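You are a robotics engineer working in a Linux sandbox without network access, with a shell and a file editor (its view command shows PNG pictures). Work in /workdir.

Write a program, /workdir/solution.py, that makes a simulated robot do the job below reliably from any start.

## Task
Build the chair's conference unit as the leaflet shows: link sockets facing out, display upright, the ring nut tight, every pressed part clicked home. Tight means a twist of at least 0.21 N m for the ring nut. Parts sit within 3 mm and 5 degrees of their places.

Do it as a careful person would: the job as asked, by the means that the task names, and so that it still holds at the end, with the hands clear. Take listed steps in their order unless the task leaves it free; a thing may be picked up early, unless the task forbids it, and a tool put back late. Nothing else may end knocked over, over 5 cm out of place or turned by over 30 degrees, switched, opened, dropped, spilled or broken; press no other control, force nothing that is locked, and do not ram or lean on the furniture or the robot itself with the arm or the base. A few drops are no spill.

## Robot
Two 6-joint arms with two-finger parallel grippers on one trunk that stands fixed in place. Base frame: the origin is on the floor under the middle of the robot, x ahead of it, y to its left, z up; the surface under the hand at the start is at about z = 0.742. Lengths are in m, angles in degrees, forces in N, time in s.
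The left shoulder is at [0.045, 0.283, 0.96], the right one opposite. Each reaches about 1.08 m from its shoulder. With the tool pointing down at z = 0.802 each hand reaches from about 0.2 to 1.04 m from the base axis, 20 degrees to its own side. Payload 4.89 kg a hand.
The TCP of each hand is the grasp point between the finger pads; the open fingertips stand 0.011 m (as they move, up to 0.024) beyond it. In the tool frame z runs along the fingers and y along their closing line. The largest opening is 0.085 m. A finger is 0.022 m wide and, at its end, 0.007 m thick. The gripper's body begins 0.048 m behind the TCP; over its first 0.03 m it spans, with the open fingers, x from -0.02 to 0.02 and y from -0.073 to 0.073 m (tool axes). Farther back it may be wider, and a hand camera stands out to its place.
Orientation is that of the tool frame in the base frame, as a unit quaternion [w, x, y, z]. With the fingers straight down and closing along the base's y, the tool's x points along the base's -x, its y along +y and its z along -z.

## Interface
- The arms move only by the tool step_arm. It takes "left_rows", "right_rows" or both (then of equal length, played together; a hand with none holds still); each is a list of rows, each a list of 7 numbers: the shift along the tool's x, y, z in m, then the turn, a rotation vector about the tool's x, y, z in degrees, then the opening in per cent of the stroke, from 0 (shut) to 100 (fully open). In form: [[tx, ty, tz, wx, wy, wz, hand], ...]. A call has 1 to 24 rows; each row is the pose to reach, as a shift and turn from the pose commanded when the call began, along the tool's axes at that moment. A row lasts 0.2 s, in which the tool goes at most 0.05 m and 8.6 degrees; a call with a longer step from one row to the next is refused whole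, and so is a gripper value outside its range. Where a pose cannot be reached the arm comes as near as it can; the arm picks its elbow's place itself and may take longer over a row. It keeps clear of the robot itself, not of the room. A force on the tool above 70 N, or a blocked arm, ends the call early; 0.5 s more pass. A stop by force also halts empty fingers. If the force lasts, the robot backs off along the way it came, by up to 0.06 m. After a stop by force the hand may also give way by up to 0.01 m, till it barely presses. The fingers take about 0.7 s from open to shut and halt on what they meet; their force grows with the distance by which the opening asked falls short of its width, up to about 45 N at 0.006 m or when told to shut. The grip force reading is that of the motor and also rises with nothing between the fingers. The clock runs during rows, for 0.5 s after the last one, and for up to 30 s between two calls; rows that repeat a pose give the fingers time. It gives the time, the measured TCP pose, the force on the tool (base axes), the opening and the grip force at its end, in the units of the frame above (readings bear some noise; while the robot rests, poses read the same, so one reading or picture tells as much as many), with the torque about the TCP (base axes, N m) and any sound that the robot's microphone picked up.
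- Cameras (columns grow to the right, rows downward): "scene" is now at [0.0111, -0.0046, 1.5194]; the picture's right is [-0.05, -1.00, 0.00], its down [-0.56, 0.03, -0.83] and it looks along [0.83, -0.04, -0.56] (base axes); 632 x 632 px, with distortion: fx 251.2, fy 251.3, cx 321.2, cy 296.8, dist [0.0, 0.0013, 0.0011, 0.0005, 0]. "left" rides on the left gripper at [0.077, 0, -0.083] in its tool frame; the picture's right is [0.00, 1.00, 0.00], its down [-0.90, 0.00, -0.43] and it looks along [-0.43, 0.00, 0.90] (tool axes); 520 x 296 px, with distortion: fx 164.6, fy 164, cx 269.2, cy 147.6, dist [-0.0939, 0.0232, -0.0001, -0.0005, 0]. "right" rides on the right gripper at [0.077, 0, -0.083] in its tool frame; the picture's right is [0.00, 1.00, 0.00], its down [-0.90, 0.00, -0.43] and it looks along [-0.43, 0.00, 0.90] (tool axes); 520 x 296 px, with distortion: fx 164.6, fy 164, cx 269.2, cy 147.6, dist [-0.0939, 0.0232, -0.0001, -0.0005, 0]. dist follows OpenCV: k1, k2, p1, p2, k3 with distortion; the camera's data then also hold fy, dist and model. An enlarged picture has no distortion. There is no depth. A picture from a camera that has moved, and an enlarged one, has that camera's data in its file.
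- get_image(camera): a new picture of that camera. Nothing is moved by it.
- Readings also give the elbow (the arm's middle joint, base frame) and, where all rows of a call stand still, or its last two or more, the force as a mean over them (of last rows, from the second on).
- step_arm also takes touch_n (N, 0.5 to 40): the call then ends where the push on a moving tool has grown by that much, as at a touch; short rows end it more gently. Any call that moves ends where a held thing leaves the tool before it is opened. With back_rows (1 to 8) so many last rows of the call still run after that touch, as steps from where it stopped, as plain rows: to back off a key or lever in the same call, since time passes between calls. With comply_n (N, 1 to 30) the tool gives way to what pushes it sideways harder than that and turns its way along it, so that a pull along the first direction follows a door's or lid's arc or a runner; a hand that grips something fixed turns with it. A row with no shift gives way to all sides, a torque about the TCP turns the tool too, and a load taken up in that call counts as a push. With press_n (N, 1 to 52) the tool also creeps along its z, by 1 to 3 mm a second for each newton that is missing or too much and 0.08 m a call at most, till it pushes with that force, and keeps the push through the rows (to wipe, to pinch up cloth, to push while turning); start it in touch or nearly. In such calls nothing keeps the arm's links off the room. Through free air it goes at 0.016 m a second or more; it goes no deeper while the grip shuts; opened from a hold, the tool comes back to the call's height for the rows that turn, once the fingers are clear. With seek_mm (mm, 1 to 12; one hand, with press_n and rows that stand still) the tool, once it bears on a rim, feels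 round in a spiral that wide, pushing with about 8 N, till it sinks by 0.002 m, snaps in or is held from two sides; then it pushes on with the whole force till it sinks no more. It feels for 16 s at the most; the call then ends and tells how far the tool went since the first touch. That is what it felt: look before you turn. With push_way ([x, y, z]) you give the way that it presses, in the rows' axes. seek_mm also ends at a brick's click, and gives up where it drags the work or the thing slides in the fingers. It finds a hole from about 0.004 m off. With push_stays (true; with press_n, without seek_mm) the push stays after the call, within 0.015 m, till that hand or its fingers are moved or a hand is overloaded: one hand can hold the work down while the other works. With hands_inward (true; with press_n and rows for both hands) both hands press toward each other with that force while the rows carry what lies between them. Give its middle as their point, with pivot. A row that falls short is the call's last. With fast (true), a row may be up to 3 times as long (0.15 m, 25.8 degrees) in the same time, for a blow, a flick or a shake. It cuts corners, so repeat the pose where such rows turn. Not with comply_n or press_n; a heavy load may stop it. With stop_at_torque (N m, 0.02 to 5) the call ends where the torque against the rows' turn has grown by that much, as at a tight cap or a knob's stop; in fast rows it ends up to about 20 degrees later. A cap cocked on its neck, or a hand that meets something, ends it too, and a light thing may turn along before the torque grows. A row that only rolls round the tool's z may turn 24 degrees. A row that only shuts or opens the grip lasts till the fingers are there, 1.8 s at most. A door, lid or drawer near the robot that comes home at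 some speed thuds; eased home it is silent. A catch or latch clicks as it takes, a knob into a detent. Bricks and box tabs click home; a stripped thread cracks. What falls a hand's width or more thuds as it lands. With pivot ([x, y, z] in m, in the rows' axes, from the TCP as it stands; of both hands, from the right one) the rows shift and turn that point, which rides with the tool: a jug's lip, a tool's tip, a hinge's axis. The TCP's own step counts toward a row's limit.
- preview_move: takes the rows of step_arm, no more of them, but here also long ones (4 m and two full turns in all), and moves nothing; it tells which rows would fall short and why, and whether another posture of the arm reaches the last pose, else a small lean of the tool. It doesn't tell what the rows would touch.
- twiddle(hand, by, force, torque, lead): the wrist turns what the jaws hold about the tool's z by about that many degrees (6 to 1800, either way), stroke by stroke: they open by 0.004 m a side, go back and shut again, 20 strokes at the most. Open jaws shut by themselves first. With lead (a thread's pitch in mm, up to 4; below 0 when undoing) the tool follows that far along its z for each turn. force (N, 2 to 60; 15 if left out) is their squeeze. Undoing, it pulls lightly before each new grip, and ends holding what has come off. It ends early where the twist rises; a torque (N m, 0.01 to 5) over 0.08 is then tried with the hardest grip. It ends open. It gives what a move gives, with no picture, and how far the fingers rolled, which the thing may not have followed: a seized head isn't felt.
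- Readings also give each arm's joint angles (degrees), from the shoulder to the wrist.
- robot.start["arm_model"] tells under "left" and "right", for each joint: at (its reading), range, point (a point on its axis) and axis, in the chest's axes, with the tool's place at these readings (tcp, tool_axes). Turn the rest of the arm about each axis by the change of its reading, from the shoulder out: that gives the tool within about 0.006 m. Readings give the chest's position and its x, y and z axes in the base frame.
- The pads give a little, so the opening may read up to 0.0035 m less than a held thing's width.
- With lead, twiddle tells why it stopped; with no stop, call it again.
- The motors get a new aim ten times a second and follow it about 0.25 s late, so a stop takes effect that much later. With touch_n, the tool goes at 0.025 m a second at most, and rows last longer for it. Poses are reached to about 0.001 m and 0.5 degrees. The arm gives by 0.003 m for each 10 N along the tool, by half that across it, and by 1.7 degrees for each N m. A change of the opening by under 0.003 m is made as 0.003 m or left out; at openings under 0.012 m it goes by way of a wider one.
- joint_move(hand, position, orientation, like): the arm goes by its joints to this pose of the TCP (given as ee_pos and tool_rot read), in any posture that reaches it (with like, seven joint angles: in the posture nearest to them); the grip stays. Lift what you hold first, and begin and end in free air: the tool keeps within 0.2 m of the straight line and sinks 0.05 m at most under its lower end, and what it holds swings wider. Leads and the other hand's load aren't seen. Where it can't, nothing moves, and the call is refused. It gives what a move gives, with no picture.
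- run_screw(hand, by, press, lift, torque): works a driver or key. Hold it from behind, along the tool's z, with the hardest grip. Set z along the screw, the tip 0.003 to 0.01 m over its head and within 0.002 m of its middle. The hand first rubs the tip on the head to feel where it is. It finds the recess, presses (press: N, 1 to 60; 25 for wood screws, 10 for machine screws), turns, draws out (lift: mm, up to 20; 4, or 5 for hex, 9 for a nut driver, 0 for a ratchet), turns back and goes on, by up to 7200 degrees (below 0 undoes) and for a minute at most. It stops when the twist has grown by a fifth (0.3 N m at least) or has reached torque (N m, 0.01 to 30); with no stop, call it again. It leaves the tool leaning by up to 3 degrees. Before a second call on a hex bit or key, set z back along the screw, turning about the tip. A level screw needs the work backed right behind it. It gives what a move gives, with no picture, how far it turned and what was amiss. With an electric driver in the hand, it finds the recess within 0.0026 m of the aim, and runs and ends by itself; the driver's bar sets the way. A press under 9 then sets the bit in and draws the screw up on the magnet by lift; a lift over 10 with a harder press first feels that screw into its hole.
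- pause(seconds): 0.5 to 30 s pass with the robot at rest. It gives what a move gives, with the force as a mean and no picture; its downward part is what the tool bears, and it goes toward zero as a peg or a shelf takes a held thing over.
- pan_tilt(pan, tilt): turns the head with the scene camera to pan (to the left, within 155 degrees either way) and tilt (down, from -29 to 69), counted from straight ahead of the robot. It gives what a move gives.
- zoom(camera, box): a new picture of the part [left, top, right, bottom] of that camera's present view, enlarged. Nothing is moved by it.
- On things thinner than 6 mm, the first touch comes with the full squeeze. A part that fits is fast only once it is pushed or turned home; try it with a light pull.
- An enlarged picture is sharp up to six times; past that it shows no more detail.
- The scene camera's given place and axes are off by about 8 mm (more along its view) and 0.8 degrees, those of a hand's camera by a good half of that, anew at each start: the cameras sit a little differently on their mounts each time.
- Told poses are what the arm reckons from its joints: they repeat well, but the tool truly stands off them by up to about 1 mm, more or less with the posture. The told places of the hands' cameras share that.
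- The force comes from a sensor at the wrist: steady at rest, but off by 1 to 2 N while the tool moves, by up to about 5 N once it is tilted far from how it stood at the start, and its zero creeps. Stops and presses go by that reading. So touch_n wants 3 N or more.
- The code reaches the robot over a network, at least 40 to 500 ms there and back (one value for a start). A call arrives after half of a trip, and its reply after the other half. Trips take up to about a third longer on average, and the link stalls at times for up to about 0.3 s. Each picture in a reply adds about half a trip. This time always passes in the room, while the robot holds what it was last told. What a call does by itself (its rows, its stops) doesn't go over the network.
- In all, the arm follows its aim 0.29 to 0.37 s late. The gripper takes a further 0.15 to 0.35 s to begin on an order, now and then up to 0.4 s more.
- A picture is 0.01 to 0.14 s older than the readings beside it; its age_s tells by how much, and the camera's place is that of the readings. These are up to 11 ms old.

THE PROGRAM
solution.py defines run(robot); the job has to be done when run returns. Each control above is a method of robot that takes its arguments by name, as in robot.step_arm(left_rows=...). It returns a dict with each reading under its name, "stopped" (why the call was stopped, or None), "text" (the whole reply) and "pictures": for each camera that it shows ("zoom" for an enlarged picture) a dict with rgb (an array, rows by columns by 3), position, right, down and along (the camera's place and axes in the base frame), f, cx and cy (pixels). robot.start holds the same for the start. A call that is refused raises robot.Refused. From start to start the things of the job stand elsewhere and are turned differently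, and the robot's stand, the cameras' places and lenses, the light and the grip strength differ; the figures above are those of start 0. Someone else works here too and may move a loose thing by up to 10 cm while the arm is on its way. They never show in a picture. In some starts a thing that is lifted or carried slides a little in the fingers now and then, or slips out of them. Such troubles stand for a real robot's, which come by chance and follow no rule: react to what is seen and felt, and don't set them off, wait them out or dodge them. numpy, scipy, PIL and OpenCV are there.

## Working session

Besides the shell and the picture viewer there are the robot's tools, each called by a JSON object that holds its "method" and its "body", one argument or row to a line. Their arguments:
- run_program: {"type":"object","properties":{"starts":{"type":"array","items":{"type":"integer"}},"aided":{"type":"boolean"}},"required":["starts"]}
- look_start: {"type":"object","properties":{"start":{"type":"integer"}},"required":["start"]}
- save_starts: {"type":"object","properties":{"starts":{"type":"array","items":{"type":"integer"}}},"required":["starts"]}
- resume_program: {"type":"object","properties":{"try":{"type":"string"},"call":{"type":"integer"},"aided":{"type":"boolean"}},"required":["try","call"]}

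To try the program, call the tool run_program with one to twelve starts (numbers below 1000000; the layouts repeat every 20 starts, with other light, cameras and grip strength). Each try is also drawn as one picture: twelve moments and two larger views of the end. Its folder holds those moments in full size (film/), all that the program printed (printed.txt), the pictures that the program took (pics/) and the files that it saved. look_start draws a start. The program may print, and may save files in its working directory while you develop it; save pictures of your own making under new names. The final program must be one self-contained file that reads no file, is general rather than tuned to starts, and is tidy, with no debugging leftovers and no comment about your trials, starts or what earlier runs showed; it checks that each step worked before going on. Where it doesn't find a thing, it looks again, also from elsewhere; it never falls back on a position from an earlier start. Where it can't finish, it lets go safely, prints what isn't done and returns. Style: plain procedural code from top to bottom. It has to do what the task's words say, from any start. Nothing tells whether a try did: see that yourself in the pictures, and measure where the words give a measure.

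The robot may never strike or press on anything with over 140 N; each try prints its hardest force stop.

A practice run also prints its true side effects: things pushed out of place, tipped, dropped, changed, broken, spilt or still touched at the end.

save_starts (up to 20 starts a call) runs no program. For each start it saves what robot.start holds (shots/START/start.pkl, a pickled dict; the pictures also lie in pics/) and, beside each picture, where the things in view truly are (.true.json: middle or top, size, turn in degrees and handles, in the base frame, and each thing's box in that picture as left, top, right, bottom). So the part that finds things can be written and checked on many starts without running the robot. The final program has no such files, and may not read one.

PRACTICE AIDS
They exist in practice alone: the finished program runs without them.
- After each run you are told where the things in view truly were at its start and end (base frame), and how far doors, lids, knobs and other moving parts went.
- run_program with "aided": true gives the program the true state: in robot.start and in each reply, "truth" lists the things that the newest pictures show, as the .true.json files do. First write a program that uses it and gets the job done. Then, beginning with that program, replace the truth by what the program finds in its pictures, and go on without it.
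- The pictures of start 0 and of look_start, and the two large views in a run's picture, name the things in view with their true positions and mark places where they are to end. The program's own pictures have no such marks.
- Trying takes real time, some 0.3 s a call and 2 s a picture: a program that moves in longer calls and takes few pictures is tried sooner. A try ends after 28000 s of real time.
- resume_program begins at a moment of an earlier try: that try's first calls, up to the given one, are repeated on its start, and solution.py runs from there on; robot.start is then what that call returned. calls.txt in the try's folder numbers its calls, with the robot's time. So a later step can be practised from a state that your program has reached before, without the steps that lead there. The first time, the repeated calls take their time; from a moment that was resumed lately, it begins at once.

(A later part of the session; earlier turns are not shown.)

View /workdir/pics/m.png

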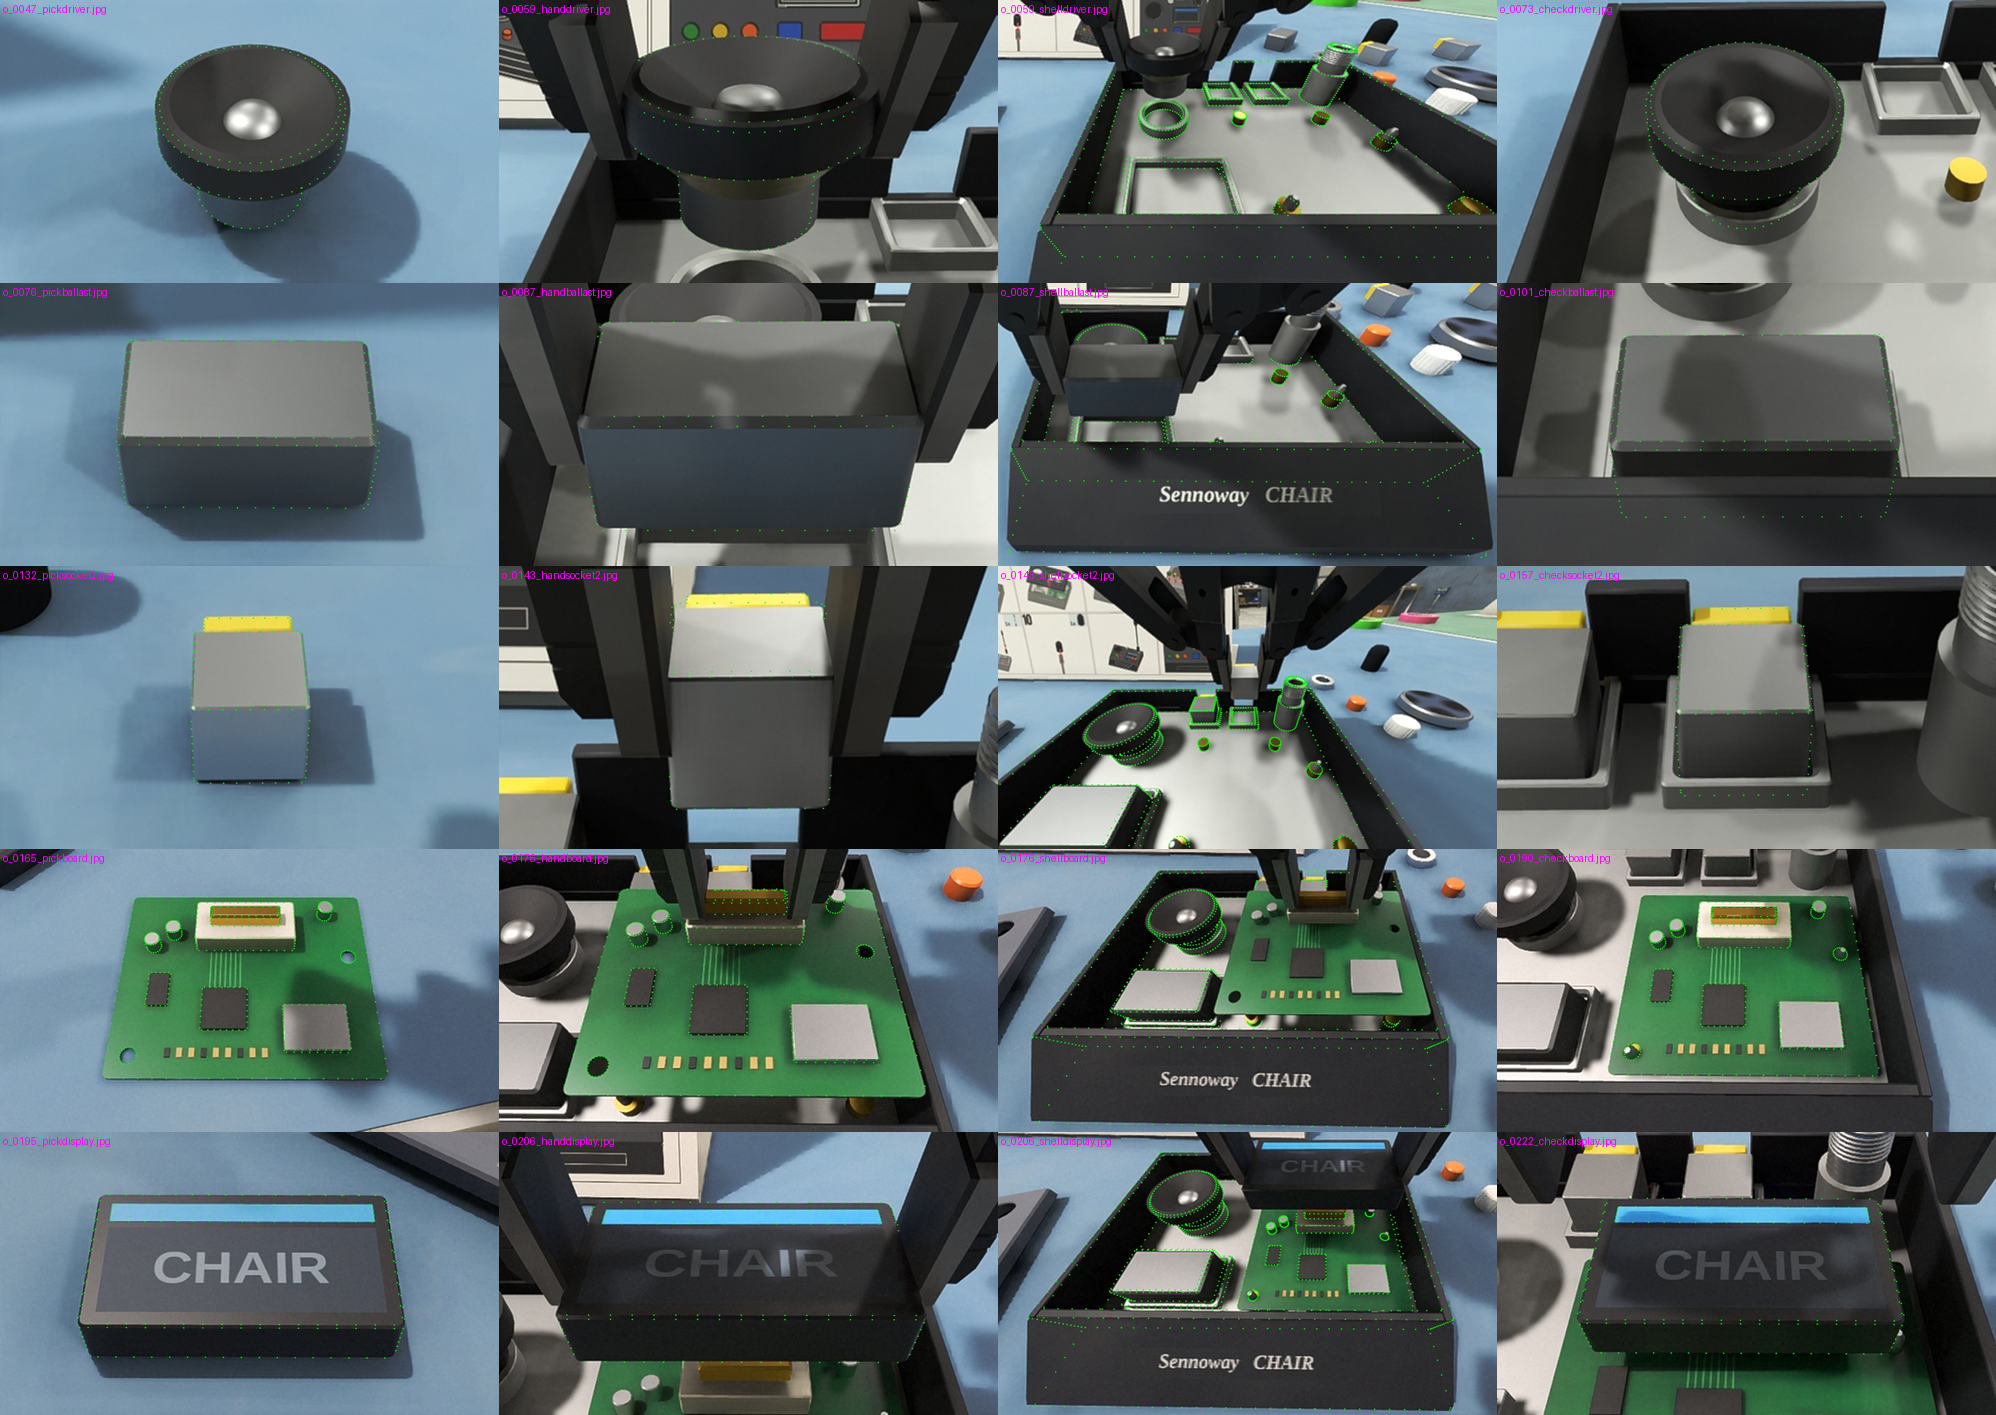

